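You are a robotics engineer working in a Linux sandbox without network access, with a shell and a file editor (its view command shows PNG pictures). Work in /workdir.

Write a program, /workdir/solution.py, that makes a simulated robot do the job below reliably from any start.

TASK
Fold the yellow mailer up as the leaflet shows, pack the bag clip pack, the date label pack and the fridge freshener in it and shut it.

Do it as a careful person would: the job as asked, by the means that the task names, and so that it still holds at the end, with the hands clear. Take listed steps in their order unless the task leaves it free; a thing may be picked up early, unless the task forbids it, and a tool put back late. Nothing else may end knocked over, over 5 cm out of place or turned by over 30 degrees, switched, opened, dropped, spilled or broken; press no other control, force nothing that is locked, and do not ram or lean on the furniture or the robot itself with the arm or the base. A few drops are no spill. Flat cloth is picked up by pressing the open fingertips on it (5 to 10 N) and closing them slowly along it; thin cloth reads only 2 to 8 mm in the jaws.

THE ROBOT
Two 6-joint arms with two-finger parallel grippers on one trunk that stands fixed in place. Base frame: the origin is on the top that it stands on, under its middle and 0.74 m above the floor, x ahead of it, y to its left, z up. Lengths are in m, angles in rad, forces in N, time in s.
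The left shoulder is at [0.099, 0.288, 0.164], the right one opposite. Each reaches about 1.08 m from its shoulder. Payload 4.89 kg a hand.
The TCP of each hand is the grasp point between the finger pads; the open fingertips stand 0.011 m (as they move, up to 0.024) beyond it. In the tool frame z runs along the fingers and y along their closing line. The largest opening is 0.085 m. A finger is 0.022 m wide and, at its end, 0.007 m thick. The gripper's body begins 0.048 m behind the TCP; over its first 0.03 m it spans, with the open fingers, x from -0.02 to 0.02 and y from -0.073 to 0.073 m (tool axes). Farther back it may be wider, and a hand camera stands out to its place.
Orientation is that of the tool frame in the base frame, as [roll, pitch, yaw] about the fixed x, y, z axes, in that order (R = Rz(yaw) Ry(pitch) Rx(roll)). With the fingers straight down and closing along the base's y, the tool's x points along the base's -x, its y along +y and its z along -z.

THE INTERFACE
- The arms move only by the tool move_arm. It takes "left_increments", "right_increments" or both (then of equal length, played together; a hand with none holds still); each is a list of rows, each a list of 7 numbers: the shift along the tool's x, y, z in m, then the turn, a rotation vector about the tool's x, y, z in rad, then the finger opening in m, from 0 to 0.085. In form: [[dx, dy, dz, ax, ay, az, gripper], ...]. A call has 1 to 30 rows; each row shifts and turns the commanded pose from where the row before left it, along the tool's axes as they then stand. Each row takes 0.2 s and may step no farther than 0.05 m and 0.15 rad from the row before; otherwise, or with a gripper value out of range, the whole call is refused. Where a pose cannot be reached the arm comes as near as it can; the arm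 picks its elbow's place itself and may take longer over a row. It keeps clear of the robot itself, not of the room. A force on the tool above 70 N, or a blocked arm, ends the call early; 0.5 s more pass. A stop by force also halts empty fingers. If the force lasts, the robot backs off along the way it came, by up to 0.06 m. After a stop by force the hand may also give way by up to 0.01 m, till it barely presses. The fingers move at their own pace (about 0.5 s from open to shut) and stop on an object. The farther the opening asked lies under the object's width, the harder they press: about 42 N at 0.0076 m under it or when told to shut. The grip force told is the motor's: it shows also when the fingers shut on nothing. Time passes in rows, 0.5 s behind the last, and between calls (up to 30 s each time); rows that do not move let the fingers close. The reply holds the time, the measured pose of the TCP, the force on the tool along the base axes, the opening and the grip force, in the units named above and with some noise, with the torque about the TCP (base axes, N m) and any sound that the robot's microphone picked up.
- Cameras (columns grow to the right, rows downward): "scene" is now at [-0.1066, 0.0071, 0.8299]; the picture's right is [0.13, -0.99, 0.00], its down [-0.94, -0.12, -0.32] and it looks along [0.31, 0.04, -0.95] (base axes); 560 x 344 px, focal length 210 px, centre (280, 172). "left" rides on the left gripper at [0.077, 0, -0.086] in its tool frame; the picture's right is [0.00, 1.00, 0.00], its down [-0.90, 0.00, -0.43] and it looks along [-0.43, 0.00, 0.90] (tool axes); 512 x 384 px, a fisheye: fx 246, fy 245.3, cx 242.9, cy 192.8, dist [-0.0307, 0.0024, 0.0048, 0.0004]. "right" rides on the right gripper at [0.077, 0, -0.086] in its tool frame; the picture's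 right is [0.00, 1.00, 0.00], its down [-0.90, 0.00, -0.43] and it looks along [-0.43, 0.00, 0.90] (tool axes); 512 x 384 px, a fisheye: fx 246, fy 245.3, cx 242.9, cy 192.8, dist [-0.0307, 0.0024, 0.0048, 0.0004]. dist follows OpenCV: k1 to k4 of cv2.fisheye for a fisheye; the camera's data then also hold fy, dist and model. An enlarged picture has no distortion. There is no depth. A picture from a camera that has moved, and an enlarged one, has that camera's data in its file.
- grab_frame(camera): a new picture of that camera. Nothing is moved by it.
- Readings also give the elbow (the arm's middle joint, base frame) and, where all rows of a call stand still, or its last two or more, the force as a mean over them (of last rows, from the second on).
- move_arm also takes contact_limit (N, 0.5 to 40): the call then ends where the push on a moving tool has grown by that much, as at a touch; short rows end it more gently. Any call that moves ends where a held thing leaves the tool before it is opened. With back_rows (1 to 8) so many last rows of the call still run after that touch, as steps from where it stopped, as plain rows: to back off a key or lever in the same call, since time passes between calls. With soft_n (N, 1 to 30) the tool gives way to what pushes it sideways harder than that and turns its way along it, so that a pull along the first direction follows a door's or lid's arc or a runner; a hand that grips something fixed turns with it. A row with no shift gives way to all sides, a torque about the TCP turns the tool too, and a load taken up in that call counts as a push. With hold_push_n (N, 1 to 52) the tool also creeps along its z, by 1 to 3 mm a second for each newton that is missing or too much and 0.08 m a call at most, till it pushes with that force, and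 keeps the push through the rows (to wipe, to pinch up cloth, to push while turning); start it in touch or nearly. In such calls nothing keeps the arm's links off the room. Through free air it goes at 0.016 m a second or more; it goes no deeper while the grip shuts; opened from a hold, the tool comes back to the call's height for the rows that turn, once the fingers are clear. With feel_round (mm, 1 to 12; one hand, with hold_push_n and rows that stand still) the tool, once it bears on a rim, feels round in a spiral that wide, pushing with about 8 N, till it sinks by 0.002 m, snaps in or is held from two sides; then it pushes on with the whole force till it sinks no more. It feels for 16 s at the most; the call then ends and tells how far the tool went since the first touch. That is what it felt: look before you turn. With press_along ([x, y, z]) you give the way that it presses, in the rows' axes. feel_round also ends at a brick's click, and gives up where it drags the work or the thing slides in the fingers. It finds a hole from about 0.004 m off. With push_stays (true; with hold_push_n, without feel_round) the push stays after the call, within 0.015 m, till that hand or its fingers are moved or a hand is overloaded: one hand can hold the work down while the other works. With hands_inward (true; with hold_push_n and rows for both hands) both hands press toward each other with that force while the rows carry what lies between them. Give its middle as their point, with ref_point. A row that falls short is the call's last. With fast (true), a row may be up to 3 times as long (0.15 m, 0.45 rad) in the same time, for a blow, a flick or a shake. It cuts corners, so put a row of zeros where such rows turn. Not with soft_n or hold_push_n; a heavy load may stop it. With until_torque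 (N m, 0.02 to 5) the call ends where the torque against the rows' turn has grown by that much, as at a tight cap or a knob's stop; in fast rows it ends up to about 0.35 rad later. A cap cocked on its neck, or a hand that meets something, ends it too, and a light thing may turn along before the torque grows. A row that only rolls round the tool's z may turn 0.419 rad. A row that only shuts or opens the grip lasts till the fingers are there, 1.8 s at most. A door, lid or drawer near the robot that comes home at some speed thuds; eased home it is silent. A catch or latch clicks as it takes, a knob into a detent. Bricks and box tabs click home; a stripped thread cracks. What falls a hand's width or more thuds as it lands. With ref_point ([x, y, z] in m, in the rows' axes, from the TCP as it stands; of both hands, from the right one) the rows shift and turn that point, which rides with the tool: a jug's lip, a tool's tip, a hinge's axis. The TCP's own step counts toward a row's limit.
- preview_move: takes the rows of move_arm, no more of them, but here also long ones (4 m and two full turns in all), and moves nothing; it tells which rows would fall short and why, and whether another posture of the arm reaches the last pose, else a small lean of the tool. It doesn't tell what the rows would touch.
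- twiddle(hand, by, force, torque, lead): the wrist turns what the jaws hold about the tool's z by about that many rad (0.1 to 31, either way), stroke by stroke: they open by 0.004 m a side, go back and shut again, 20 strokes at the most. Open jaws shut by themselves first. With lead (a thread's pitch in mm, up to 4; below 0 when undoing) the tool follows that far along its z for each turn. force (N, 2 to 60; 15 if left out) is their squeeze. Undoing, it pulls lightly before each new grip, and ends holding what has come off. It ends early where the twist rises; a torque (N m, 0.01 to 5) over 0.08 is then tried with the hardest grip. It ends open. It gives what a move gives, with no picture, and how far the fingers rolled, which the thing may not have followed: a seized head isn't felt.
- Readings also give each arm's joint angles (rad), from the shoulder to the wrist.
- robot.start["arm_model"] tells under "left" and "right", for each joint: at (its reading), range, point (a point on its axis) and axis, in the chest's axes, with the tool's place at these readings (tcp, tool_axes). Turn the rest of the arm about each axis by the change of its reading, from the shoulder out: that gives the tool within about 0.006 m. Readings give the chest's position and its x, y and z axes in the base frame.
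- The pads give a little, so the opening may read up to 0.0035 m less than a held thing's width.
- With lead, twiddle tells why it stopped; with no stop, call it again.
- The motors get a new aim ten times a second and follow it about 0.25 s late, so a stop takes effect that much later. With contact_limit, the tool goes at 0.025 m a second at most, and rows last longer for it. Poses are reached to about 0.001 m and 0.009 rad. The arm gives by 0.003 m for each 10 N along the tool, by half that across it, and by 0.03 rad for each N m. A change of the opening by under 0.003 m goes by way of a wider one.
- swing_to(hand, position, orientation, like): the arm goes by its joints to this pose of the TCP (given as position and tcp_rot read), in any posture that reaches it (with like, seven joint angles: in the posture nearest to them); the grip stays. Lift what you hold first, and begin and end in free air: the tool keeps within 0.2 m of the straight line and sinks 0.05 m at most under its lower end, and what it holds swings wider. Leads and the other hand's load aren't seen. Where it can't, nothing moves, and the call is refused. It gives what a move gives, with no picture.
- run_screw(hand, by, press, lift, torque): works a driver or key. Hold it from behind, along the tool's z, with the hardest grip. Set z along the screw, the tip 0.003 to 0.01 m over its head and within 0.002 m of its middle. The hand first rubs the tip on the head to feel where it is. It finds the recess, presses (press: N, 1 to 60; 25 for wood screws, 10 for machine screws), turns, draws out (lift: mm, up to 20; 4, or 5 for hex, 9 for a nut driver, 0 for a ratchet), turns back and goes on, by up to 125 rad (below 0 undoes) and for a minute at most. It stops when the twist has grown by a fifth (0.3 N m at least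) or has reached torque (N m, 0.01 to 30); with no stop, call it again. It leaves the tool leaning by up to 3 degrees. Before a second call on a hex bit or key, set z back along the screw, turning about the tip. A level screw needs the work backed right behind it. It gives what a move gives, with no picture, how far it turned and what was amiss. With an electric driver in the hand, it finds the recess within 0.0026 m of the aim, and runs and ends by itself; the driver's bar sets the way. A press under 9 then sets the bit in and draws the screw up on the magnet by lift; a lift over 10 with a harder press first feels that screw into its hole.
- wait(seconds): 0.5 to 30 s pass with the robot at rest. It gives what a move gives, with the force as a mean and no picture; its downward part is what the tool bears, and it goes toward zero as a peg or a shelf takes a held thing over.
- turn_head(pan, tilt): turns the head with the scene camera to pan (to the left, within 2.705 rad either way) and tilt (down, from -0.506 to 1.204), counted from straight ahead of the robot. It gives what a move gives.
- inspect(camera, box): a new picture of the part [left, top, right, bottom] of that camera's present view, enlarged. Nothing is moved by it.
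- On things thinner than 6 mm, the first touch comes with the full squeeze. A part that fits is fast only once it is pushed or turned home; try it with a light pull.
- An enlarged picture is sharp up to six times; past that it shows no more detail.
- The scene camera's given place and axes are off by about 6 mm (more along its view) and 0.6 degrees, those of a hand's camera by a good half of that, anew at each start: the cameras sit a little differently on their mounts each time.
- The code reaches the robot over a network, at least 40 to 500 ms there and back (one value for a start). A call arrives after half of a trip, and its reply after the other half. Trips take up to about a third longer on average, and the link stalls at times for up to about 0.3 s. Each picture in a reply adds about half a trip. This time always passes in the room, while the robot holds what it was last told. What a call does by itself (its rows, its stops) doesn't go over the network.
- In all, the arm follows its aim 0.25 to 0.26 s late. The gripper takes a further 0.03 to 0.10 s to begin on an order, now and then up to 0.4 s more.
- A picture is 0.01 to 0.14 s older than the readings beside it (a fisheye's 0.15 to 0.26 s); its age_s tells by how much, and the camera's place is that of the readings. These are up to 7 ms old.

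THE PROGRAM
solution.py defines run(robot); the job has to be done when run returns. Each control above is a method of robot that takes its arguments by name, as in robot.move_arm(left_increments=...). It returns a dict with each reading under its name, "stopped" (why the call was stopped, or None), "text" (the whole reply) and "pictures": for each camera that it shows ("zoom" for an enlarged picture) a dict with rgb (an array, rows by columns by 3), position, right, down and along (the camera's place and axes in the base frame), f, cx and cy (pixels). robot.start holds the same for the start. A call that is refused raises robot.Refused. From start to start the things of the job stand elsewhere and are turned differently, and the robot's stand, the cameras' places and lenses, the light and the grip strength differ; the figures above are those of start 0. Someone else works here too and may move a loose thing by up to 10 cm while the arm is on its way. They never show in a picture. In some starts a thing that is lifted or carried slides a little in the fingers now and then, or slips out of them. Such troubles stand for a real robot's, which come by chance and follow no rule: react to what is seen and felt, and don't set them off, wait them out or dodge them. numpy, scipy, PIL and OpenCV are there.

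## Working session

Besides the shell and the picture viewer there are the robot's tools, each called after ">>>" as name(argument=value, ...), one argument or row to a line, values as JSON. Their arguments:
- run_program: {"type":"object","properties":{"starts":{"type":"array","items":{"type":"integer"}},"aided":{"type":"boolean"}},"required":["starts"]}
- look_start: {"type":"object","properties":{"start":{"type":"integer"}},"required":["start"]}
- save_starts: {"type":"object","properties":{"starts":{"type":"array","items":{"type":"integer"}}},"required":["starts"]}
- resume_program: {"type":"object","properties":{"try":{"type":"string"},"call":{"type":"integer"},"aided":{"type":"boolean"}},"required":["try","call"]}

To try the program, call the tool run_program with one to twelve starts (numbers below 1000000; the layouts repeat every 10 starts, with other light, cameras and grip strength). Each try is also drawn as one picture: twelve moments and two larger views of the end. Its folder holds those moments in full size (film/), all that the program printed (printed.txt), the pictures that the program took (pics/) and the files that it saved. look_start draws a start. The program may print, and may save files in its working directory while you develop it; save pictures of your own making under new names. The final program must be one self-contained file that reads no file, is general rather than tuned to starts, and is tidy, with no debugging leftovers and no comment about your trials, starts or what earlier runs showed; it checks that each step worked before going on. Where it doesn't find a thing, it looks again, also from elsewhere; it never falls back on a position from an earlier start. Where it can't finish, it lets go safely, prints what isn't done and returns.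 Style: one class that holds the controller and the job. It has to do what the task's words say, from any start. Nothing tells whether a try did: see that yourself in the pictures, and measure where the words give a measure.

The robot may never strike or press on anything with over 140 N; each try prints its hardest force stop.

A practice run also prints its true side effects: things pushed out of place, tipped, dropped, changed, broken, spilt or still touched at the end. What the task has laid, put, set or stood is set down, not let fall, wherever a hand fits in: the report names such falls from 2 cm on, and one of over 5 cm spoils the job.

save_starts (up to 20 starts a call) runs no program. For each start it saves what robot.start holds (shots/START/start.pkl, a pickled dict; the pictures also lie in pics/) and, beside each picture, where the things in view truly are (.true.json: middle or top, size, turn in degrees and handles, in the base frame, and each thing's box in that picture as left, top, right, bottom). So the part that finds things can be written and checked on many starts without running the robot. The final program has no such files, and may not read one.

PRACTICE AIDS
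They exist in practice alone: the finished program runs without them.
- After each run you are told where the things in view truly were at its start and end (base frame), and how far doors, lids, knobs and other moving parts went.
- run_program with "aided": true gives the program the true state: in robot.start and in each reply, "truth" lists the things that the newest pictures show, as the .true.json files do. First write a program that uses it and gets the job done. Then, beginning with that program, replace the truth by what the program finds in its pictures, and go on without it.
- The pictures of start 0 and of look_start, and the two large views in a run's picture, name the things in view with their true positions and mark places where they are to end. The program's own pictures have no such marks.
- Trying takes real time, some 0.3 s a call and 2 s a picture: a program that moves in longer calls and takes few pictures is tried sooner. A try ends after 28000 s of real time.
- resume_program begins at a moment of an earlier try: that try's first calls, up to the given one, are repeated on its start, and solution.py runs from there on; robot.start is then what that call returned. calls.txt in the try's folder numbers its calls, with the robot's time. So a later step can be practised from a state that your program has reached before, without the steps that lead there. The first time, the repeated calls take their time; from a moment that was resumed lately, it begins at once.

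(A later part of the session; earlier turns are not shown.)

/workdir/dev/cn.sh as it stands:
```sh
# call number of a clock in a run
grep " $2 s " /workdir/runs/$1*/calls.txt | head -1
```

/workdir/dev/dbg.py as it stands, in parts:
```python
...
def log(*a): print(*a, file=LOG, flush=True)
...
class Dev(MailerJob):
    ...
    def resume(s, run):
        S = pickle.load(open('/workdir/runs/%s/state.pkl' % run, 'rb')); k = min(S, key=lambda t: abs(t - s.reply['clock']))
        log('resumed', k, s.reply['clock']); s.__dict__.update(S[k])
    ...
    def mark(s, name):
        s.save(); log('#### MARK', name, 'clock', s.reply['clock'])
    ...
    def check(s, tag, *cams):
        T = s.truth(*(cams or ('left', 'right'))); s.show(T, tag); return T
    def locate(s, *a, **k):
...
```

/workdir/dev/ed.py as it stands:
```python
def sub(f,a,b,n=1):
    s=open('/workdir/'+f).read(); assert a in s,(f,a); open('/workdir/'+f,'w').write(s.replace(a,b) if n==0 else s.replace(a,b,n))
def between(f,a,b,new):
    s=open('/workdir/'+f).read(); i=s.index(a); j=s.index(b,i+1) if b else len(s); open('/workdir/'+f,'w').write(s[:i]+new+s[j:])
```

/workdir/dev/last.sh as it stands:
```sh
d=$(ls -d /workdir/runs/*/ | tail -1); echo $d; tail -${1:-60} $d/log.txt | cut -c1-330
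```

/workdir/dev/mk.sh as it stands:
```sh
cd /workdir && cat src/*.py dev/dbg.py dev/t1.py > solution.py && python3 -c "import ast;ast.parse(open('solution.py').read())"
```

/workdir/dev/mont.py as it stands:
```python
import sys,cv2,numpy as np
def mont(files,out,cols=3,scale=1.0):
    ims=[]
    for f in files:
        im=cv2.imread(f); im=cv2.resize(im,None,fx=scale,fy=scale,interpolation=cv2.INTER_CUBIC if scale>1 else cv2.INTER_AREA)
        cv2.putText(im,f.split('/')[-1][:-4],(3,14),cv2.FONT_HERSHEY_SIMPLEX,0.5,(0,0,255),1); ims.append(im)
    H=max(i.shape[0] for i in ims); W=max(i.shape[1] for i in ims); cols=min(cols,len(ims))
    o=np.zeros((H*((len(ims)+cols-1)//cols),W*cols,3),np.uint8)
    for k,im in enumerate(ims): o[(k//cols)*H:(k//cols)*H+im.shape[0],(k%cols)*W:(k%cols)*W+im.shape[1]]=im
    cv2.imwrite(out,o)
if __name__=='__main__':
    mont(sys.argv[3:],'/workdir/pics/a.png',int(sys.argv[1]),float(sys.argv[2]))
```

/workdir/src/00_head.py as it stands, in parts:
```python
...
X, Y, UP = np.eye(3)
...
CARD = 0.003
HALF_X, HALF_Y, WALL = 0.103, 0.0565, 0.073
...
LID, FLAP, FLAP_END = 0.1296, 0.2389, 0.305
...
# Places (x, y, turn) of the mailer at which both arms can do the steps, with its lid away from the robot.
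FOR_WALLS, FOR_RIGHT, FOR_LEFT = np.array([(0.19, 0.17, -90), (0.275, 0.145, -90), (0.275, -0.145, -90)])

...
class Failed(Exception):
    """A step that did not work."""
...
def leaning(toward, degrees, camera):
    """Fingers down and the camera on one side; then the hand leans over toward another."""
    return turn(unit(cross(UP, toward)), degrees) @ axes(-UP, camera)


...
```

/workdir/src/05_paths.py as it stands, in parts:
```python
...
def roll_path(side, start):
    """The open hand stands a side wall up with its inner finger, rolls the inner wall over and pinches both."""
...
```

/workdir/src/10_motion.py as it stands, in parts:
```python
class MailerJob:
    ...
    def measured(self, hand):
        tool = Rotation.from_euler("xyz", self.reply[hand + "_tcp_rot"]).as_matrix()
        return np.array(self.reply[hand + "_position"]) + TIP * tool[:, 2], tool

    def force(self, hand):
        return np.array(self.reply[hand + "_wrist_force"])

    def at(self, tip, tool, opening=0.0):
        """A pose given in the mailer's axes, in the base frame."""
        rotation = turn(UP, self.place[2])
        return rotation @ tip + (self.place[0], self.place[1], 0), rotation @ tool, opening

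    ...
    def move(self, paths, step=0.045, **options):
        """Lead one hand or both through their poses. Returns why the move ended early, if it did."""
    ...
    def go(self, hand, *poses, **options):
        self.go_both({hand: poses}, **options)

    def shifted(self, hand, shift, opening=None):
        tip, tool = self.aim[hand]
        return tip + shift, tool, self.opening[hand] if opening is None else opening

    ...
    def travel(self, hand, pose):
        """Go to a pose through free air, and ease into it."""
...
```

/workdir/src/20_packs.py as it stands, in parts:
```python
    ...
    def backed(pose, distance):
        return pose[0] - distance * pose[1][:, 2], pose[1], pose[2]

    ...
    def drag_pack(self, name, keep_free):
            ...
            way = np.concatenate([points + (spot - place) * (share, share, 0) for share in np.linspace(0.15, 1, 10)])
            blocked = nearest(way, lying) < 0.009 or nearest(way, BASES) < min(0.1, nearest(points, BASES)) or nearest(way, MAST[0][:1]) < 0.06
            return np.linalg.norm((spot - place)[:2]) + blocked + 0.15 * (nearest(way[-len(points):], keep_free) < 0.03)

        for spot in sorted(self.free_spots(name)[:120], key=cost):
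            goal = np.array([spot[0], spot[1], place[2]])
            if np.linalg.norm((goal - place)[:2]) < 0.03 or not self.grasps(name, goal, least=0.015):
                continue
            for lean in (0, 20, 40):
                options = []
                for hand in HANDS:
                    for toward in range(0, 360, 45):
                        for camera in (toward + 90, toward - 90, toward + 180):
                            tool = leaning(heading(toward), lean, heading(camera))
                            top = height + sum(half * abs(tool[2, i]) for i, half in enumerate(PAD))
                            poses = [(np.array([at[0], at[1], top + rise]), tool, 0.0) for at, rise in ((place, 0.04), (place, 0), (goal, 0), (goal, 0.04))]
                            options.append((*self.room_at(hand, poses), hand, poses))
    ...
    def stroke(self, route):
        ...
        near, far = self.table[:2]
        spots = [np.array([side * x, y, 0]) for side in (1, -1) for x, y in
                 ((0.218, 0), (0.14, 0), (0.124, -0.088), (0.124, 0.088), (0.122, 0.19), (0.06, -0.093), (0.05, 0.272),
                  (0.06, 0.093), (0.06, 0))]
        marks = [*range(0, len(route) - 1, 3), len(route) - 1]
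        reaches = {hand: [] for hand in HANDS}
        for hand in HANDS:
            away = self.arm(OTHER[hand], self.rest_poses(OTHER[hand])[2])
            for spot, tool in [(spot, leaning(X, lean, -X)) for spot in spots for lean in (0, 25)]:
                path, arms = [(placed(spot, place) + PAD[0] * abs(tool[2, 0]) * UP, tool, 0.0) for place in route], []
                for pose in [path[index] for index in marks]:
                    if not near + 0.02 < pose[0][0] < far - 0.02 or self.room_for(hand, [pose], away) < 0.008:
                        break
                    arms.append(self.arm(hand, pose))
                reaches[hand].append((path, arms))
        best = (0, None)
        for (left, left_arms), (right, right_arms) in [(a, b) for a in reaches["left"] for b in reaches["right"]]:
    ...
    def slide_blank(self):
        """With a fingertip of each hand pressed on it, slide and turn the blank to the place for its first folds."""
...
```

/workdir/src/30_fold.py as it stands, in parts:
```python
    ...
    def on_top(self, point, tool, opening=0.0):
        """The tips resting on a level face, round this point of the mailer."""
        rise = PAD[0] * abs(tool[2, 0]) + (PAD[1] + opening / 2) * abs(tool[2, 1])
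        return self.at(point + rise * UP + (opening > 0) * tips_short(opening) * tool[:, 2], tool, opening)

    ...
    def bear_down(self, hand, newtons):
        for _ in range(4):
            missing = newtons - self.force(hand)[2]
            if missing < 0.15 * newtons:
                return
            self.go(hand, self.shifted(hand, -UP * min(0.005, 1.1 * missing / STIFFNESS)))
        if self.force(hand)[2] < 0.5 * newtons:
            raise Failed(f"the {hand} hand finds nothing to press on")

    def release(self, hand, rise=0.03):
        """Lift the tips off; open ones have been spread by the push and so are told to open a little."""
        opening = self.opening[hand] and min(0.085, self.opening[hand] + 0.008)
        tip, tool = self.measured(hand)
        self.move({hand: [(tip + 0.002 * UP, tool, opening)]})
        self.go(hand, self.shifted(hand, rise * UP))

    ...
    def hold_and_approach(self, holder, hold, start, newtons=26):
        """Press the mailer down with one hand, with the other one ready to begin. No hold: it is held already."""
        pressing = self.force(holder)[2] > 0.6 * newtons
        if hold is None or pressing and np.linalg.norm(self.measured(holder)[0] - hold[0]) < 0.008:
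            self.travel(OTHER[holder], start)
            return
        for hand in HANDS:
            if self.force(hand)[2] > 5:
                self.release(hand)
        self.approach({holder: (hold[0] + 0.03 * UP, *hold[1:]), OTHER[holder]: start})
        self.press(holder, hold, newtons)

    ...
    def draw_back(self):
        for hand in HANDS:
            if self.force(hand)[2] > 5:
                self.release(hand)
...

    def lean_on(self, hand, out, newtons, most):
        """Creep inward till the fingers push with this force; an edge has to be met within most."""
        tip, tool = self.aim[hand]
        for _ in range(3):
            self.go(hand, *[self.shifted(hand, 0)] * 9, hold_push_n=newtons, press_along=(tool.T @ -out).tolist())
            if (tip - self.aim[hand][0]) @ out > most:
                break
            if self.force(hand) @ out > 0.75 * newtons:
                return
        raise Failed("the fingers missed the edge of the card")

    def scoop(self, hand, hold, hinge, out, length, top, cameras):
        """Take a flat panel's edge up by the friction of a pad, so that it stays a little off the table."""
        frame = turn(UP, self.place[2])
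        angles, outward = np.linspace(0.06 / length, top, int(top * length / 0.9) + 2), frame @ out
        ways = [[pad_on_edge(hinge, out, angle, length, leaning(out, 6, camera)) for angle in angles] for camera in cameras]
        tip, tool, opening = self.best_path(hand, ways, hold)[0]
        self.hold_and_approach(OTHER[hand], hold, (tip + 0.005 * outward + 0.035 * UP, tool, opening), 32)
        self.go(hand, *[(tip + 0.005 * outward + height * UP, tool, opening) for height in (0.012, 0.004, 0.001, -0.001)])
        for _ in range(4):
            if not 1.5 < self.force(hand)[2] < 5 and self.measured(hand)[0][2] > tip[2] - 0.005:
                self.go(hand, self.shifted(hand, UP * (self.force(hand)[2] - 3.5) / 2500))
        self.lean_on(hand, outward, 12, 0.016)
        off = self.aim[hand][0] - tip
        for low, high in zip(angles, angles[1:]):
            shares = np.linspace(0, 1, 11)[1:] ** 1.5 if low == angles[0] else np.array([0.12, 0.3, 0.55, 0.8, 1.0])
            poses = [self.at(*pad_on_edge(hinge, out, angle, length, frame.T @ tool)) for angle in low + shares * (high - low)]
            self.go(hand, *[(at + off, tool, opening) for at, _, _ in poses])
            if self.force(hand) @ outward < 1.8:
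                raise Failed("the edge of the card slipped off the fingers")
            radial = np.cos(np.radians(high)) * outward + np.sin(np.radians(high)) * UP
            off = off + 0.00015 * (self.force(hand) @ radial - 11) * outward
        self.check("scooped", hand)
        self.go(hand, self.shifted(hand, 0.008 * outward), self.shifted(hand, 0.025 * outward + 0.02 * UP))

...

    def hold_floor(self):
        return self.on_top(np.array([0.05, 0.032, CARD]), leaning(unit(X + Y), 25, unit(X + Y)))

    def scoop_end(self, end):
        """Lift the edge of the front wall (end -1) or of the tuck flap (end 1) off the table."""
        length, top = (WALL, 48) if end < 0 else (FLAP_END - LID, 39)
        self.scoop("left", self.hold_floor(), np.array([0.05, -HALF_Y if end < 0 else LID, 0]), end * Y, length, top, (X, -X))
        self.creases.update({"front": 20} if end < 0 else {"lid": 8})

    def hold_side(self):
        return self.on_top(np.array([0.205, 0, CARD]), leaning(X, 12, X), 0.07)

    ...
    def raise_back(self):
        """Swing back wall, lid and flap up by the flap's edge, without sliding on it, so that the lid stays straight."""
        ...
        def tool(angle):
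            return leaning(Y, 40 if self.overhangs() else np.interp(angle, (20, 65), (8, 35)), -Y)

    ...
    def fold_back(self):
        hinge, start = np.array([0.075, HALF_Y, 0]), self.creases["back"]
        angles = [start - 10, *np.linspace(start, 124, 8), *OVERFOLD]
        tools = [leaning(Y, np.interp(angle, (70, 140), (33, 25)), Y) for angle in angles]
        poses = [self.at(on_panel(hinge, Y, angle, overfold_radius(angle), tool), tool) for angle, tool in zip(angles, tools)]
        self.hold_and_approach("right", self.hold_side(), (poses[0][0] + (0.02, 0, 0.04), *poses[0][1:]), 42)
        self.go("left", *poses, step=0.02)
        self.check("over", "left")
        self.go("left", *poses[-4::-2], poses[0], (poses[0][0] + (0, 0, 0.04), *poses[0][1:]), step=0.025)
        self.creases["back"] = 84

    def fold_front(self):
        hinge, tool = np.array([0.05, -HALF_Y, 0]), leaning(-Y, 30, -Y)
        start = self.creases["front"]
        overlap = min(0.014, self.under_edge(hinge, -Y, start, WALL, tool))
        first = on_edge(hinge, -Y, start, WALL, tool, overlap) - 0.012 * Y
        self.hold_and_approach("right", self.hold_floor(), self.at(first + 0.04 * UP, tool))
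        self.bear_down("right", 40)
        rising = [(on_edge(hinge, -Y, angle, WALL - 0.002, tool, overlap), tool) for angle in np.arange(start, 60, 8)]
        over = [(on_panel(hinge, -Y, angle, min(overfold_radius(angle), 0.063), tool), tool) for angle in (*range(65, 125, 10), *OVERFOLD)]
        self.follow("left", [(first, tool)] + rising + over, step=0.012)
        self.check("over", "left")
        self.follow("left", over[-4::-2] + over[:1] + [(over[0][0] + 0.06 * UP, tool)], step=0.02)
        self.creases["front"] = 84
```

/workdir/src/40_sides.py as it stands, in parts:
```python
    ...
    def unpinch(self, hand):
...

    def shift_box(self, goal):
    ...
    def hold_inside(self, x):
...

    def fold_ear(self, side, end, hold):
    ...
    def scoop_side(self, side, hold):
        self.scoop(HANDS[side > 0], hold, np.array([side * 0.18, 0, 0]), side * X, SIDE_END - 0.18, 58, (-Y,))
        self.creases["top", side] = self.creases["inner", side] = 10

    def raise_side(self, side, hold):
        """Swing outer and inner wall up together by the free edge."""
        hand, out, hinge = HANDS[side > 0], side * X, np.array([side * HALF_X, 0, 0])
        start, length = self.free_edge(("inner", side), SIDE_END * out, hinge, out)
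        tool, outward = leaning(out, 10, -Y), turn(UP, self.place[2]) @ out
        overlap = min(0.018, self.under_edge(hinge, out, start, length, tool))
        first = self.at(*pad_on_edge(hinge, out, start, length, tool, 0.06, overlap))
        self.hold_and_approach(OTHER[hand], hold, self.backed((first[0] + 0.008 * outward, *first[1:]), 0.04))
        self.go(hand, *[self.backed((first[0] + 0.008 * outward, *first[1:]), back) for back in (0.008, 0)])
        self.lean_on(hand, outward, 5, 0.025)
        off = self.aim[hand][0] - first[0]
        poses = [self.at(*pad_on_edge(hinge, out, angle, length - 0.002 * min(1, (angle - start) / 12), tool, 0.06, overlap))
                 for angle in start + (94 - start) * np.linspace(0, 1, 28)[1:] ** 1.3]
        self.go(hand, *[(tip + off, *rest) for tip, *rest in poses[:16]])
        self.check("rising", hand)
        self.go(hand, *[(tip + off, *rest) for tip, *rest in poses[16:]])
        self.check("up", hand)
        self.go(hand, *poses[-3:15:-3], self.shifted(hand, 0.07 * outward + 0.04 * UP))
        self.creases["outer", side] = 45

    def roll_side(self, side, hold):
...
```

```bash
cd /workdir && python3 - <<'E'
import sys; sys.path.insert(0,'dev')
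from ed import *
sub('src/00_head.py',"[(0.19, 0.17, -90)","[(0.195, 0.152, -90)")
sub('src/30_fold.py',"""    def hold_floor(self):
        return self.on_top(np.array([0.05, 0.032, CARD])""","""    def work_line(self):
        \"\"\"Where across the blank the left hand fits in between the mast and its own base.\"\"\"
        return max(0.026, self.place[1] - 0.123)

    def hold_floor(self):
        return self.on_top(np.array([self.work_line() + 0.004, 0.034, CARD])""")
sub('src/30_fold.py',"np.array([0.05, -HALF_Y if end < 0 else LID, 0])","np.array([self.work_line(), -HALF_Y if end < 0 else LID, 0])")
sub('src/30_fold.py',"np.array([0.05, -HALF_Y, 0]), leaning(-Y, 30, -Y)","np.array([self.work_line(), -HALF_Y, 0]), leaning(-Y, 28, -Y)")
sub('src/30_fold.py',"(20, 65), (8, 35)","(28, 70), (8, 35)")
sub('src/30_fold.py',"(70, 140), (33, 25)","(70, 140), (46, 30)")
sub('src/30_fold.py',"np.array([0.075, HALF_Y, 0])","np.array([0.08, HALF_Y, 0])")
sub('src/30_fold.py',"""        self.hold_and_approach("right", self.hold_side(), (poses[0][0] + (0.02, 0, 0.04), *poses[0][1:]), 42)
""","""        self.hold_and_approach("right", self.hold_side(), self.backed(poses[0], 0.05))
        self.bear_down("right", 38)
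""")
sub('src/30_fold.py',"(poses[0][0] + (0, 0, 0.04), *poses[0][1:]), step=0.025)","self.backed(poses[0], 0.05), step=0.025)")
sub('src/30_fold.py',"leaning(X, 12, X), 0.07)","leaning(X, 12, X), 0.062)")
sub('src/30_fold.py',"""        pressing = self.force(holder)[2] > 0.6 * newtons
        if hold is None or pressing and np.linalg.norm(self.measured(holder)[0] - hold[0]) < 0.008:""","""        pressing = self.force(holder)[2] > 0.6 * newtons
        if hold is None or pressing and np.linalg.norm((self.measured(holder)[0] - hold[0])[:2]) < 0.012:""")
sub('src/30_fold.py',"""            if self.force(hand) @ outward < 1.8:
                raise Failed("the edge of the card slipped off the fingers")
""","""            if self.force(hand) @ outward < 1.8:
                break
""")
sub('src/30_fold.py',"""        opening = self.opening[hand] and min(0.085, self.opening[hand] + 0.008)""","""        opening = self.opening[hand] and min(0.085, self.reply[hand + "_gripper_width"] + 0.005)""")
sub('src/40_sides.py',"SIDE_END - 0.18, 58,","SIDE_END - 0.18, 50,")
sub('src/30_fold.py',"        for _ in range(3):\n            self.go(hand, *[self.shifted(hand, 0)] * 9","        for _ in range(4):\n            self.go(hand, *[self.shifted(hand, 0)] * 9")
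sub('src/30_fold.py',"> 0.75 * newtons:","> newtons - 2.5:")
E
cat > dev/t1.py <<'E'


def main(j):
    j.resume('025_start5'); j.locate()
    j.slide_blank(); j.mark('slid')
    j.scoop_end(-1); j.locate(); j.mark('front scooped')
    j.fold_front(); j.locate(); j.mark('front')
    j.scoop_end(1); j.locate(); j.mark('back scooped')
    j.raise_back(); j.locate(); j.mark('back raised')
    j.fold_back(); j.locate(); j.mark('back')
    if j.creases['back'] < 72 or j.creases['front'] < 65: return
    j.shift_box(FOR_RIGHT); j.locate(); j.mark('shifted')
    hold = j.hold_inside(-0.055)
    j.fold_ear(1, 1, hold); j.locate(); j.mark('ear b')
    j.fold_ear(1, -1, hold); j.locate(); j.mark('ear f')
    j.scoop_side(1, hold); j.locate(); j.mark('scooped')
    j.raise_side(1, hold); j.locate(); j.mark('raised')
E
sh dev/mk.sh
```

```text
(no output)
```

>>> resume_program(
  try="025_start5",
  call=40,
  aided=true,
)

```text
start 5: the program ran to its end; ended at 374 s after 143 calls; force stops 1, the hardest at 70 N; side effects: kit box is still touched; picture: runs/041_start5/film.png
truly, at the start (base frame, m): yellow mailer middle [0.193, -0.019, 0.002], turned -72.0 degrees; bag clip pack middle [0.088, 0.272, 0.009], turned -177.0 degrees; yellow mailer inside top [0.197, -0.018, 0.003], turned -72.0 degrees; date label pack middle [0.251, 0.233, 0.008], turned -133.0 degrees; fridge freshener middle [0.109, -0.266, 0.009], turned -61.0 degrees; yellow mailer right lid wing middle [0.405, -0.077, 0.002], turned to 0.0 degrees (shut 90.0, open 0.0); yellow mailer tuck flap middle [0.453, 0.063, 0.002], turned to -0.0 degrees (shut 90.0, open 0.0); yellow mailer lid middle [0.369, 0.037, 0.002], turned to -0.0 degrees (shut 90.0, open 0.0); yellow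 mailer right back ear middle [0.318, -0.111, 0.002], turned to 0.0 degrees (shut 90.0, open 0.0); yellow mailer back wall middle [0.282, 0.009, 0.002], turned to -0.0 degrees (shut 90.0, open 0.0); yellow mailer left lid wing middle [0.333, 0.15, 0.002], turned to 0.0 degrees (shut 90.0, open 0.0); yellow mailer right wall top middle [0.248, -0.19, 0.002], turned to 0.0 degrees (shut 90.0, open 0.0); yellow mailer right outer wall middle [0.236, -0.152, 0.002], turned to -0.0 degrees (shut 90.0, open 0.0); yellow mailer right inner wall middle [0.26, -0.228, 0.002], turned to 0.0 degrees (shut 90.0, open 0.0); mailer leaflet middle [0.427, -0.448, 0.133], turned -101.0 degrees; yellow mailer left back ear middle [0.243, 0.128, 0.002], turned to 0.0 degrees (shut 90.0, open 0.0)
truly, at the end (base frame, m): yellow mailer middle [0.275, 0.149, 0.002], turned -89.0 degrees; bag clip pack middle [-0.035, 0.237, 0.009], turned -176.0 degrees; yellow mailer inside top [0.279, 0.149, 0.003], turned -89.0 degrees; date label pack middle [-0.015, -0.114, 0.008], turned -135.0 degrees; fridge freshener middle [0.109, -0.266, 0.009], turned -61.0 degrees; yellow mailer front wall middle [0.209, 0.148, 0.037], turned to 74.8 degrees (shut 90.0, open 0.0); yellow mailer left outer wall middle [0.272, 0.289, 0.002], turned to 0.5 degrees (shut 90.0, open 0.0); yellow mailer back wall middle [0.348, 0.151, 0.034], turned to 63.9 degrees (shut 90.0, open 0.0); yellow mailer left front ear middle [0.201, 0.272, 0.034], turned to -13.6 degrees (shut 90.0, open 0.0); yellow mailer left back ear middle [0.347, 0.276, 0.032], turned to -7.3 degrees (shut 90.0, open 0.0); yellow mailer right lid wing middle [0.358, 0.04, 0.124], turned to 44.4 degrees (shut 90.0, open 0.0); yellow mailer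 left wall top middle [0.271, 0.329, 0.002], turned to 0.0 degrees (shut 90.0, open 0.0); yellow mailer right inner wall middle [0.28, -0.039, 0.078], turned to 17.5 degrees (shut 90.0, open 0.0); yellow mailer lid middle [0.374, 0.151, 0.121], turned to 15.2 degrees (shut 90.0, open 0.0); yellow mailer left lid wing middle [0.372, 0.271, 0.121], turned to 0.1 degrees (shut 90.0, open 0.0); yellow mailer right wall top middle [0.279, -0.016, 0.047], turned to 1.2 degrees (shut 90.0, open 0.0)
truly, parts that move: yellow mailer right lid wing turns from 90 (shut) to 0 (open) degrees: 0 at the start, 0 to 86.3 on the way, 44.4 at the end; yellow mailer tuck flap turns from 90 (shut) to 0 (open) degrees: -0 at the start, -0 to 11.6 on the way, 1.1 at the end; yellow mailer lid turns from 90 (shut) to 0 (open) degrees: -0 at the start, -0.5 to 35.7 on the way, 15.2 at the end; yellow mailer right back ear turns from 90 (shut) to 0 (open) degrees: 0 at the start, -18.9 to 141 on the way, 74.7 at the end; yellow mailer back wall turns from 90 (shut) to 0 (open) degrees: -0 at the start, -0 to 145.9 on the way, 63.9 at the end; yellow mailer left lid wing turns from 90 (shut) to 0 (open) degrees: 0 at the start, 0 to 0.1 on the way, 0.1 at the end; yellow mailer right wall top turns from 90 (shut) to 0 (open) degrees: 0 at the start, -1 to 14.1 on the way, 1.2 at the end; yellow mailer right outer wall turns from 90 (shut) to 0 (open) degrees: -0 at the start, -0.2 to 27.7 on the way, 27.7 at the end
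```

```bash
cd /workdir && sh dev/last.sh 200 | grep "TRUTH\|MARK\|FAIL\|leant\|stop\|hand)\|raise_side\|reach\|fold_back\|fold_front"
```

```text
  TRUTH locate M[0. 0. 2.]/-89.0/t0
106.4 slide_blank l [ 64 -92   2] e [-20.1  -2.1   5.7] F [1 1 2] w0  5 (left hand): the force on the tool passed its limit at 70 N (the readings are from after the stop); the commanded pose is now the measured one
106.4 slide_blank r [ 53 276   3] e [-24.9   1.    8.2] F [0 0 1] w0  5 (left hand): the force on the tool passed its limit at 70 N (the readings are from after the stop); the commanded pose is now the measured one
  TRUTH locate M[-19.  -2.   2.]/-90.0/t0
  TRUTH locate M[-5. -1.  2.]/-90.0/t0
#### MARK slid clock 118.9
  TRUTH scooped M[-2.  4.  2.]/-90.0/t0 front=47
  TRUTH locate M[-2.  4.  2.]/-90.0/t0 front=20
#### MARK front scooped clock 151.3
165.1 fold_front l [37 -7 29] e [ 0.6 -5.5  2.4] F [  1 -18   4] w0 H[ 3  4 37] 
  TRUTH over M[-1.  5.  2.]/-91.0/t0 front=151 Rfe=-42 Lfe=-42
169.3 fold_front l [ 37 -94 114] e [ 0.9 -0.1  1. ] F [-1  0  0] w0 H[ 2  4 37] 
  TRUTH locate M[-1.  5.  2.]/-91.0/t0 front=81 Rfe=-19 Lfe=-19
#### MARK front clock 169.3
  TRUTH scooped M[-1. -2.  2.]/-91.0/t0 flap=12 back=2 front=81 lid=31 Rfe=-19
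  TRUTH locate M[-1. -2.  2.]/-91.0/t0 front=81 Rfe=-19 lid=8
#### MARK back scooped clock 200.9
  TRUTH rising M[ 0. -1.  2.]/-91.0/t0 flap=5 Rfe=-18 lid=36 front=81 back=32
  TRUTH up M[ 0. -1.  2.]/-91.0/t0 flap=4 Rfe=-18 lid=31 front=81 back=113
  TRUTH locate M[ 0. -1.  2.]/-91.0/t0 Rfe=-18 flap=2 lid=17 front=81 back=53
#### MARK back raised clock 234.5
251.1 fold_back l [80  6 33] e [0.1 5.8 6. ] F [-3 13 16] w0 H[ 4 -5 33] 
  TRUTH over M[ -1. -12.   2.]/-88.0/t0 Rbe=-19 back=146 Rfe=-18 lid=11 front=73 Lbe=-19
254.9 fold_back l [ 82 150  72] e [ 1.9  0.1 -0. ] F [0 1 0] w0 H[ 4 -5 34] 
  TRUTH locate M[ -1. -12.   2.]/-88.0/t0 Rbe=-7 Rfe=-18 lid=15 back=78 front=73
#### MARK back clock 254.9
  TRUTH locate M[-1. -2.  2.]/-90.0/t0 front=81 Rfe=-13 lid=15 back=69 Rbe=-7 Lfe=-14
#### MARK shifted clock 289.1
  TRUTH ear M[-3.  2.  2.]/-89.0/t0 Rbe=141 front=81 back=68 Rfe=-13 Lfe=-14 Rwin=86
  TRUTH locate M[-3.  2.  2.]/-89.0/t0 front=81 Rwin=41 back=67 Lfe=-14 Lbe=-7 Rbe=75
#### MARK ear b clock 316.1
  TRUTH ear M[0. 0. 2.]/-89.0/t0 Rfe=143 Rbe=75 front=79 back=67 Lfe=-14 Lbe=-7
  TRUTH locate M[0. 0. 2.]/-89.0/t0 front=78 back=67 Lfe=-14 Lbe=-7 Rfe=76 Rbe=75
#### MARK ear f clock 330.9
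  TRUTH scooped M[0. 1. 2.]/-89.0/t0 Rinn=40 front=78 Rtop=12 back=67 Lfe=-14 Lbe=-7 Rfe=76 Rbe=75 Rwin=41
  TRUTH locate M[0. 1. 2.]/-89.0/t0 front=78 Rinn=16 back=67 Lfe=-14 Lbe=-7 Rfe=76 Rwin=41
#### MARK scooped clock 354.6
359.3 raise_side r [228  -1   4] e [ 1.7 -0.8  0.2] F [ 0 -1  0] w60 H[-3  0 22] 
366.1 raise_side r [165  -2 101] e [ 1.8 -1.4 -0.3] F [1 0 0] w61 H[-3  2 22] 
  TRUTH rising M[-0. -1.  2.]/-89.0/t0 Rinn=34 front=78 Rtop=10 back=67 Rwin=41 Lfe=-14 Lbe=-7 Rout=28 Rfe=76 Rbe=75
369.8 raise_side r [ 58   1 135] e [-2.3  1.5  0.8] F [0 0 0] w61 H[-2  1 22] 
  TRUTH up M[-0. -1.  2.]/-89.0/t0 Rinn=31 front=75 back=64 Rwin=44 Lfe=-14 Rtop=9 Lbe=-7 lid=15 Rfe=86
372.3 raise_side r [130   0 175] e [ 2.1 -1.3 -0.1] F [1 1 0] w60 H[-3  0 23] 
  TRUTH locate M[-0. -1.  2.]/-89.0/t0 front=75 back=64 Lfe=-14 Lbe=-7 Rwin=44 Rinn=18 lid=15
#### MARK raised clock 372.3
```

```bash
cd /workdir
python3 - <<'E'
import sys; sys.path.insert(0,'dev')
from ed import *
sub('src/20_packs.py',"for lean in (0, 25)]","for lean in (8, 25)]")
sub('src/20_packs.py',"for lean in (0, 20, 40):","for lean in (8, 22, 40):")
sub('src/40_sides.py','self.creases["outer", side] = 45','self.creases["outer", side] = 36')
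E
cat > dev/t1.py <<'E'


def main(j):
    j.resume('041_start5'); j.creases['outer', 1] = 36
    hold = j.hold_inside(-0.055)
    j.roll_side(1, hold); j.locate(); j.mark('rolled')
    j.draw_back(); j.travel('right', j.at(np.array([0.0, -0.02, 0.16]), leaning(-X, 0.1, -X), 0.085)) if 0 else None
    j.locate()
E
sh dev/mk.sh; sh dev/cn.sh 041 372.3
```

```text
180 372.3 s move_arm
```

>>> resume_program(
  try="041_start5",
  call=180,
  aided=true,
)

```text
start 5: the program ran to its end; ended at 392 s after 12 calls; force stops 1, the hardest at 70 N; side effects: kit box is still touched; kit box right side is still touched; kit box right inner is still touched; picture: runs/042_start5/film.png
truly, at the start (base frame, m): yellow mailer middle [0.193, -0.019, 0.002], turned -72.0 degrees; bag clip pack middle [0.088, 0.272, 0.009], turned -177.0 degrees; yellow mailer inside top [0.197, -0.018, 0.003], turned -72.0 degrees; date label pack middle [0.251, 0.233, 0.008], turned -133.0 degrees; fridge freshener middle [0.109, -0.266, 0.009], turned -61.0 degrees; yellow mailer right lid wing middle [0.405, -0.077, 0.002], turned to 0.0 degrees (shut 90.0, open 0.0); yellow mailer tuck flap middle [0.453, 0.063, 0.002], turned to -0.0 degrees (shut 90.0, open 0.0); yellow mailer lid middle [0.369, 0.037, 0.002], turned to -0.0 degrees (shut 90.0, open 0.0); yellow mailer right back ear middle [0.318, -0.111, 0.002], turned to 0.0 degrees (shut 90.0, open 0.0); yellow mailer back wall middle [0.282, 0.009, 0.002], turned to -0.0 degrees (shut 90.0, open 0.0); yellow mailer left lid wing middle [0.333, 0.15, 0.002], turned to 0.0 degrees (shut 90.0, open 0.0); yellow mailer right wall top middle [0.248, -0.19, 0.002], turned to 0.0 degrees (shut 90.0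, open 0.0); yellow mailer right outer wall middle [0.236, -0.152, 0.002], turned to -0.0 degrees (shut 90.0, open 0.0); yellow mailer right inner wall middle [0.26, -0.228, 0.002], turned to 0.0 degrees (shut 90.0, open 0.0); mailer leaflet middle [0.427, -0.448, 0.133], turned -101.0 degrees; yellow mailer left back ear middle [0.243, 0.128, 0.002], turned to 0.0 degrees (shut 90.0, open 0.0)
truly, at the end (base frame, m): yellow mailer middle [0.275, 0.148, 0.002], turned -89.0 degrees; bag clip pack middle [-0.035, 0.237, 0.009], turned -176.0 degrees; yellow mailer inside top [0.279, 0.148, 0.003], turned -89.0 degrees; date label pack middle [-0.015, -0.114, 0.008], turned -135.0 degrees; fridge freshener middle [0.109, -0.266, 0.009], turned -61.0 degrees; yellow mailer right inner wall middle [0.277, 0.069, 0.053], turned to 124.7 degrees (shut 90.0, open 0.0); yellow mailer right wall top middle [0.277, 0.046, 0.078], turned to 16.3 degrees (shut 90.0, open 0.0); yellow mailer right outer wall middle [0.277, 0.045, 0.038], turned to 90.2 degrees (shut 90.0, open 0.0); yellow mailer right front ear middle [0.235, 0.047, 0.042], turned to 89.7 degrees (shut 90.0, open 0.0); yellow mailer right back ear middle [0.326, 0.049, 0.044], turned to 89.8 degrees (shut 90.0, open 0.0); yellow mailer front wall middle [0.208, 0.146, 0.036], turned to 73.5 degrees (shut 90.0, open 0.0); yellow mailer left outer wall middle [0.272, 0.288, 0.002], turned to 0.1 degrees (shut 90.0, open 0.0); yellow mailer back wall middle [0.347, 0.149, 0.034], turned to 63.9 degrees (shut 90.0, open 0.0); yellow mailer left front ear middle [0.2, 0.271, 0.034], turned to -13.6 degrees (shut 90.0, open 0.0); yellow mailer left back ear middle [0.347, 0.274, 0.032], turned to -7.3 degrees (shut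 90.0, open 0.0); yellow mailer left wall top middle [0.271, 0.328, 0.002], turned to 0.0 degrees (shut 90.0, open 0.0)
truly, parts that move: yellow mailer right lid wing turns from 90 (shut) to 0 (open) degrees: 0 at the start, 0 to 86.3 on the way, 44.3 at the end; yellow mailer tuck flap turns from 90 (shut) to 0 (open) degrees: -0 at the start, -0 to 11.6 on the way, 1.1 at the end; yellow mailer lid turns from 90 (shut) to 0 (open) degrees: -0 at the start, -0.5 to 35.7 on the way, 15.2 at the end; yellow mailer right back ear turns from 90 (shut) to 0 (open) degrees: 0 at the start, -18.9 to 141 on the way, 89.8 at the end; yellow mailer back wall turns from 90 (shut) to 0 (open) degrees: -0 at the start, -0 to 145.9 on the way, 63.9 at the end; yellow mailer left lid wing turns from 90 (shut) to 0 (open) degrees: 0 at the start, 0 to 0.1 on the way, 0.1 at the end; yellow mailer right wall top turns from 90 (shut) to 0 (open) degrees: 0 at the start, -1 to 16.3 on the way, 16.3 at the end; yellow mailer right outer wall turns from 90 (shut) to 0 (open) degrees: -0 at the start, -0.2 to 93.2 on the way, 90.2 at the end
FAIL Failed('a move was stopped: stopped in row 2 (right hand): the held thing left the tool; the commanded pose is now the measured one')
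```

```bash
cd /workdir && sh dev/last.sh 200 | sed 's/Lfe=-1. //; s/Lbe=-. //'
```

```text
/workdir/runs/042_start5/
resumed 372.3 372.3
374.9 travel r [264   1  92] e [-2.1  0.6  1.1] F [0 0 0] w65 H[-2  1 23] 
380.6 roll_side r [109  -1  99] e [ 0.2 -0.7 -0.7] F [ 1 -1  0] w65 H[-2  1 22] 
382.1 roll_side r [98  1 90] e [-0.2  0.5 -0.2] F [ 1 -1  2] w65 H[-3  1 21] 
  TRUTH roll M[0. 0. 2.]/-89.0/t0 Rtop=14 Rinn=41 Rout=92 Rwin=44 Rfe=95 front=73 Rbe=93 back=64 Lbe=-7
384.2 roll_side r [93  1 79] e [1.8 0.8 0.4] F [1 1 2] w65 H[-2  1 21] 
385.6 roll_side r [88  0 68] e [ 1.  -0.3  1.2] F [ 1 -1  2] w65 H[-2  2 22] 
  TRUTH roll M[0. 0. 2.]/-89.0/t0 Rtop=14 Rinn=71 Rout=93 Rfe=101 Rbe=97 front=73 Rwin=44 back=64 Lbe=-7
387.5 roll_side r [80  0 60] e [ 0.5 -0.3  1.5] F [-1  0  1] w54 H[-3  2 22] 
388.8 roll_side r [81  1 49] e [-0.2  1.2 -0.9] F [1 0 1] w50 H[-2  1 22] 
  TRUTH roll M[0. 0. 2.]/-89.0/t0 Rinn=109 Rtop=10 Rout=89 Rfe=89 Rbe=89 front=73 back=64 Rwin=44 Lbe=-7
390.7 roll_side r [85 -1 43] e [ 0.5 -0.5 -0.3] F [0 0 2] w43 H[-2  1 22] 
392.2 roll_side r [88 -1 41] e [-0.9 -1.3  3.6] F [0 0 2] w35 H[0 1 6] 2 (right hand): the held thing left the tool; the commanded pose is now the measured one
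FAIL Failed('a move was stopped: stopped in row 2 (right hand): the held thing left the tool; the commanded pose is now the measured one') [('main', 1170), ('roll_side', 1059), ('go', 392), ('go_both', 389)]
```

```bash
cd /workdir && cat > dev/t1.py <<'E'


def main(j):
    j.resume('042_start5'); hand = 'right'
    path = [j.at(*pose) for pose in roll_path(1, 28)]
    for p in path[-3:]:
        j.move({hand: [p]}, step=0.006); j.check('roll', hand)
    j.move({hand: [j.shifted(hand, 0, 0.0)]}); j.check('shut', hand); log(j.reply['text'][-300:])
    j.unpinch(hand); j.locate()
E
sh dev/mk.sh; sh dev/cn.sh 042 392.2
```

```text
192 392.2 s move_arm
```

>>> resume_program(
  try="042_start5",
  call=192,
  aided=true,
)

```text
start 5: the program ran to its end; ended at 406 s after 13 calls; force stops 0; side effects: kit box is still touched; kit box right inner is still touched; picture: runs/043_start5/film.png
truly, at the start (base frame, m): yellow mailer middle [0.193, -0.019, 0.002], turned -72.0 degrees; bag clip pack middle [0.088, 0.272, 0.009], turned -177.0 degrees; yellow mailer inside top [0.197, -0.018, 0.003], turned -72.0 degrees; date label pack middle [0.251, 0.233, 0.008], turned -133.0 degrees; fridge freshener middle [0.109, -0.266, 0.009], turned -61.0 degrees; yellow mailer right lid wing middle [0.405, -0.077, 0.002], turned to 0.0 degrees (shut 90.0, open 0.0); yellow mailer tuck flap middle [0.453, 0.063, 0.002], turned to -0.0 degrees (shut 90.0, open 0.0); yellow mailer lid middle [0.369, 0.037, 0.002], turned to -0.0 degrees (shut 90.0, open 0.0); yellow mailer right back ear middle [0.318, -0.111, 0.002], turned to 0.0 degrees (shut 90.0, open 0.0); yellow mailer back wall middle [0.282, 0.009, 0.002], turned to -0.0 degrees (shut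 90.0, open 0.0); yellow mailer left lid wing middle [0.333, 0.15, 0.002], turned to 0.0 degrees (shut 90.0, open 0.0); yellow mailer right wall top middle [0.248, -0.19, 0.002], turned to 0.0 degrees (shut 90.0, open 0.0); yellow mailer right outer wall middle [0.236, -0.152, 0.002], turned to -0.0 degrees (shut 90.0, open 0.0); yellow mailer right inner wall middle [0.26, -0.228, 0.002], turned to 0.0 degrees (shut 90.0, open 0.0); mailer leaflet middle [0.427, -0.448, 0.133], turned -101.0 degrees; yellow mailer left back ear middle [0.243, 0.128, 0.002], turned to 0.0 degrees (shut 90.0, open 0.0)
truly, at the end (base frame, m): yellow mailer middle [0.275, 0.142, 0.002], turned -89.0 degrees; bag clip pack middle [-0.035, 0.237, 0.009], turned -176.0 degrees; yellow mailer inside top [0.279, 0.142, 0.003], turned -89.0 degrees; date label pack middle [-0.015, -0.114, 0.008], turned -135.0 degrees; fridge freshener middle [0.109, -0.266, 0.009], turned -61.0 degrees; yellow mailer right inner wall middle [0.277, 0.039, 0.085], turned to 78.6 degrees (shut 90.0, open 0.0); yellow mailer right wall top middle [0.278, 0.005, 0.07], turned to 19.9 degrees (shut 90.0, open 0.0); yellow mailer right lid wing middle [0.357, 0.032, 0.124], turned to 44.2 degrees (shut 90.0, open 0.0); yellow mailer left outer wall middle [0.273, 0.282, 0.002], turned to 0.0 degrees (shut 90.0, open 0.0); yellow mailer front wall middle [0.209, 0.14, 0.036], turned to 74.7 degrees (shut 90.0, open 0.0); yellow mailer right outer wall middle [0.278, 0.022, 0.034], turned to 63.4 degrees (shut 90.0, open 0.0); yellow mailer right front ear middle [0.236, 0.037, 0.042], turned to 80.2 degrees (shut 90.0, open 0.0); yellow mailer right back ear middle [0.327, 0.037, 0.044], turned to 75.6 degrees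 (shut 90.0, open 0.0); yellow mailer left front ear middle [0.201, 0.265, 0.034], turned to -13.6 degrees (shut 90.0, open 0.0); yellow mailer back wall middle [0.348, 0.143, 0.035], turned to 64.1 degrees (shut 90.0, open 0.0); yellow mailer left back ear middle [0.348, 0.268, 0.032], turned to -7.3 degrees (shut 90.0, open 0.0)
truly, parts that move: yellow mailer right lid wing turns from 90 (shut) to 0 (open) degrees: 0 at the start, 0 to 44.4 on the way, 44.2 at the end; yellow mailer tuck flap turns from 90 (shut) to 0 (open) degrees: -0 at the start, -0 to -0 on the way, -0 at the end; yellow mailer lid turns from 90 (shut) to 0 (open) degrees: -0 at the start, -0 to 15.2 on the way, 15.2 at the end; yellow mailer right back ear turns from 90 (shut) to 0 (open) degrees: 0 at the start, 0 to 96.7 on the way, 75.6 at the end; yellow mailer back wall turns from 90 (shut) to 0 (open) degrees: -0 at the start, -0 to 64.1 on the way, 64.1 at the end; yellow mailer left lid wing turns from 90 (shut) to 0 (open) degrees: 0 at the start, 0 to 0.1 on the way, 0.1 at the end; yellow mailer right wall top turns from 90 (shut) to 0 (open) degrees: 0 at the start, 0 to 39.1 on the way, 19.9 at the end; yellow mailer right outer wall turns from 90 (shut) to 0 (open) degrees: -0 at the start, -0 to 93.2 on the way, 63.4 at the end
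```

```bash
cd /workdir && sh dev/last.sh 200 | sed 's/Lfe=-1. //; s/Lbe=-. //'
```

```text
/workdir/runs/043_start5/
resumed 392.2 392.2
393.8 main r [88  0 40] e [-0.9 -0.1  2.3] F [-1 -2  6] w35 H[0 1 6] 
  TRUTH roll M[ 1. -0.  2.]/-89.0/t0 Rinn=124 Rtop=19 Rout=90 Rfe=90 Rbe=90 front=74 back=64 Rwin=44 Lbe=-7
396.2 main r [92  0 38] e [-2.4  0.1  5.3] F [-7 -1  9] w30 H[1 1 5] 
  TRUTH roll M[ 3. -0.  2.]/-89.0/t0 Rinn=121 Rtop=29 Rout=90 Rfe=90 Rbe=90 front=74 back=64 Rwin=44 Lbe=-7
398.1 main r [97  1 36] e [-3.5  0.6  6.4] F [-8 -1 15] w29 H[2 0 5] 
  TRUTH roll M[6. 1. 2.]/-89.0/t0 Rinn=117 Rtop=35 Rout=90 Rfe=89 Rbe=90 front=74 back=64 Rwin=44
400.2 main r [98  1 35] e [-2.8  0.7  5.5] F [-6  1 13] w28 H[2 1 5] 
  TRUTH shut M[6. 1. 2.]/-89.0/t0 Rinn=115 Rtop=39 Rout=90 Rfe=89 Rbe=90 front=74 back=64 Rwin=44
347, 1.566, 0.853]
right_elbow: [0.1293, -0.3265, 0.5708]
right joints allow a turn about the tool's z of: [2.094, -3.84]
chest position: [0.0, -0.0001, 0.1641]
chest axes: [[1.0, 0.0, 0.0002], [0.0, 1.0, 0.0], [-0.0002, 0.0, 1.0]]
head pan, tilt: [-0.358, 1.201]
stops so far: 1, the hardest at 70 N
402.9 unpinch r [97  1 36] e [-3.3  0.6  6. ] F [-2 -1  3] w36 H[ 2 -1  4] 
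404.4 unpinch r [100   2  96] e [-0.6  2.3  0.8] F [0 0 0] w35 H[0 1 5] 
  TRUTH locate M[ 7. -0.  2.]/-89.0/t0 Rinn=79 Rtop=20 Rwin=44 front=75 Rout=63 Rfe=80 Rbe=76 back=64 Lbe=-7
```

```bash
cd /workdir
cat > dev/t1.py <<'E'


def main(j):
    j.resume('043_start5'); hand = 'right'; j.locate()
    for k in range(6):
        j.move({hand: [j.shifted(hand, -0.003 * UP)] * 2}); j.check('down', hand)
        if j.force(hand)[2] > 50: break
    j.robot.inspect(camera='right', box=[150, 90, 350, 240])
    j.move({hand: [j.shifted(hand, 0, 0.05)]}); j.check('open', hand)
E
sh dev/mk.sh; sh dev/cn.sh 043 400.2
```

```text
199 400.2 s move_arm
```

>>> resume_program(
  try="043_start5",
  call=199,
  aided=true,
)

```text
start 5: the program ran to its end; ended at 417 s after 18 calls; force stops 0; side effects: kit box is still touched; kit box right inner is still touched; picture: runs/044_start5/film.png
truly, at the start (base frame, m): yellow mailer middle [0.193, -0.019, 0.002], turned -72.0 degrees; bag clip pack middle [0.088, 0.272, 0.009], turned -177.0 degrees; yellow mailer inside top [0.197, -0.018, 0.003], turned -72.0 degrees; date label pack middle [0.251, 0.233, 0.008], turned -133.0 degrees; fridge freshener middle [0.109, -0.266, 0.009], turned -61.0 degrees; yellow mailer right lid wing middle [0.405, -0.077, 0.002], turned to 0.0 degrees (shut 90.0, open 0.0); yellow mailer tuck flap middle [0.453, 0.063, 0.002], turned to -0.0 degrees (shut 90.0, open 0.0); yellow mailer lid middle [0.369, 0.037, 0.002], turned to -0.0 degrees (shut 90.0, open 0.0); yellow mailer right back ear middle [0.318, -0.111, 0.002], turned to 0.0 degrees (shut 90.0, open 0.0); yellow mailer back wall middle [0.282, 0.009, 0.002], turned to -0.0 degrees (shut 90.0, open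 0.0); yellow mailer left lid wing middle [0.333, 0.15, 0.002], turned to 0.0 degrees (shut 90.0, open 0.0); yellow mailer right wall top middle [0.248, -0.19, 0.002], turned to 0.0 degrees (shut 90.0, open 0.0); yellow mailer right outer wall middle [0.236, -0.152, 0.002], turned to -0.0 degrees (shut 90.0, open 0.0); yellow mailer right inner wall middle [0.26, -0.228, 0.002], turned to 0.0 degrees (shut 90.0, open 0.0); mailer leaflet middle [0.427, -0.448, 0.133], turned -101.0 degrees; yellow mailer left back ear middle [0.243, 0.128, 0.002], turned to 0.0 degrees (shut 90.0, open 0.0)
truly, at the end (base frame, m): yellow mailer middle [0.276, 0.143, 0.002], turned -89.0 degrees; bag clip pack middle [-0.035, 0.237, 0.009], turned -176.0 degrees; yellow mailer inside top [0.28, 0.143, 0.003], turned -89.0 degrees; date label pack middle [-0.015, -0.114, 0.008], turned -135.0 degrees; fridge freshener middle [0.109, -0.266, 0.009], turned -61.0 degrees; yellow mailer right inner wall middle [0.277, 0.063, 0.05], turned to 108.2 degrees (shut 90.0, open 0.0); yellow mailer right outer wall middle [0.278, 0.039, 0.038], turned to 89.2 degrees (shut 90.0, open 0.0); yellow mailer right wall top middle [0.278, 0.041, 0.077], turned to 39.1 degrees (shut 90.0, open 0.0); yellow mailer right front ear middle [0.238, 0.042, 0.041], turned to 89.3 degrees (shut 90.0, open 0.0); yellow mailer right back ear middle [0.327, 0.044, 0.044], turned to 89.1 degrees (shut 90.0, open 0.0); yellow mailer left outer wall middle [0.273, 0.283, 0.002], turned to 0.4 degrees (shut 90.0, open 0.0); yellow mailer front wall middle [0.211, 0.141, 0.037], turned to 76.8 degrees (shut 90.0, open 0.0); yellow mailer left front ear middle [0.203, 0.266, 0.034], turned to -13.7 degrees (shut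 90.0, open 0.0); yellow mailer back wall middle [0.348, 0.145, 0.035], turned to 64.7 degrees (shut 90.0, open 0.0); yellow mailer left back ear middle [0.347, 0.27, 0.032], turned to -7.3 degrees (shut 90.0, open 0.0); yellow mailer left wall top middle [0.272, 0.323, 0.002], turned to 0.0 degrees (shut 90.0, open 0.0)
truly, parts that move: yellow mailer right lid wing turns from 90 (shut) to 0 (open) degrees: 0 at the start, 0 to 0 on the way, 0 at the end; yellow mailer tuck flap turns from 90 (shut) to 0 (open) degrees: -0 at the start, -0 to -0 on the way, -0 at the end; yellow mailer lid turns from 90 (shut) to 0 (open) degrees: -0 at the start, -0 to 15.2 on the way, 15.1 at the end; yellow mailer right back ear turns from 90 (shut) to 0 (open) degrees: 0 at the start, 0 to 89.5 on the way, 89.1 at the end; yellow mailer back wall turns from 90 (shut) to 0 (open) degrees: -0 at the start, -0 to 64.7 on the way, 64.7 at the end; yellow mailer left lid wing turns from 90 (shut) to 0 (open) degrees: 0 at the start, 0 to 0 on the way, 0 at the end; yellow mailer right wall top turns from 90 (shut) to 0 (open) degrees: 0 at the start, 0 to 47.1 on the way, 39.1 at the end; yellow mailer right outer wall turns from 90 (shut) to 0 (open) degrees: -0 at the start, -0 to 90.1 on the way, 89.2 at the end
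```

```bash
cd /workdir && sh dev/last.sh 200 | sed 's/Lfe=-1. //; s/Lbe=-. //'; d=$(ls -d runs/*/ | tail -1); python3 dev/mont.py 2 1 $(ls $d/pics/*zoom*.png | tail -1) $(ls $d/pics/*right.png | tail -1)
```

```text
/workdir/runs/044_start5/
resumed 400.2 400.2
  TRUTH locate M[6. 1. 2.]/-89.0/t0 Rinn=115 Rtop=40 Rout=90 Rfe=89 Rbe=90 front=75 back=64 Lbe=-7
403.1 main r [92  0 35] e [-2.5  0.4  8.2] F [-2 -4 22] w27 H[2 0 5] 
  TRUTH down M[0. 0. 2.]/-89.0/t0 Rinn=114 Rtop=42 Rout=90 Rfe=89 Rbe=90 front=75 back=64 Lbe=-7
405.0 main r [92  0 35] e [-2.1  0.6 10.8] F [ 0 -5 27] w27 H[3 0 5] 
  TRUTH down M[0. 0. 2.]/-89.0/t0 Rinn=114 Rtop=43 Rout=90 Rfe=89 Rbe=90 front=75 back=64 Lbe=-7
406.8 main r [92  0 34] e [-2.   0.7 12.9] F [ 1 -5 33] w26 H[2 0 5] 
  TRUTH down M[0. 0. 2.]/-89.0/t0 Rinn=113 Rtop=44 Rout=90 Rfe=89 Rbe=90 front=75 back=64 Lbe=-7
408.7 main r [92  0 31] e [-2.2  1.  13.3] F [ 2 -4 34] w26 H[3 1 5] 
  TRUTH down M[0. 0. 2.]/-89.0/t0 Rinn=113 Rout=90 Rtop=45 Rfe=89 Rbe=90 front=76 back=64 Lbe=-7
410.6 main r [92  1 29] e [-2.2  1.6 14.5] F [ 2 -4 33] w26 H[3 1 5] 
  TRUTH down M[0. 0. 2.]/-89.0/t0 Rinn=113 Rout=90 Rtop=46 Rfe=89 Rbe=89 front=76 back=64 Lbe=-7
412.6 main r [92  1 26] e [-2.3  1.9 14.6] F [ 1 -2 34] w26 H[2 0 6] 
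  TRUTH down M[0. 0. 2.]/-89.0/t0 Rinn=113 Rout=90 Rtop=47 Rfe=89 Rbe=89 front=76 back=65 Lbe=-7
415.9 main r [92  1 26] e [-2.8  1.8 14.4] F [0 0 1] w50 H[1 0 5] 
  TRUTH open M[0. 0. 2.]/-89.0/t0 Rinn=108 Rout=89 Rtop=39 Rfe=89 Rbe=89 front=77 back=65 Lbe=-7
```

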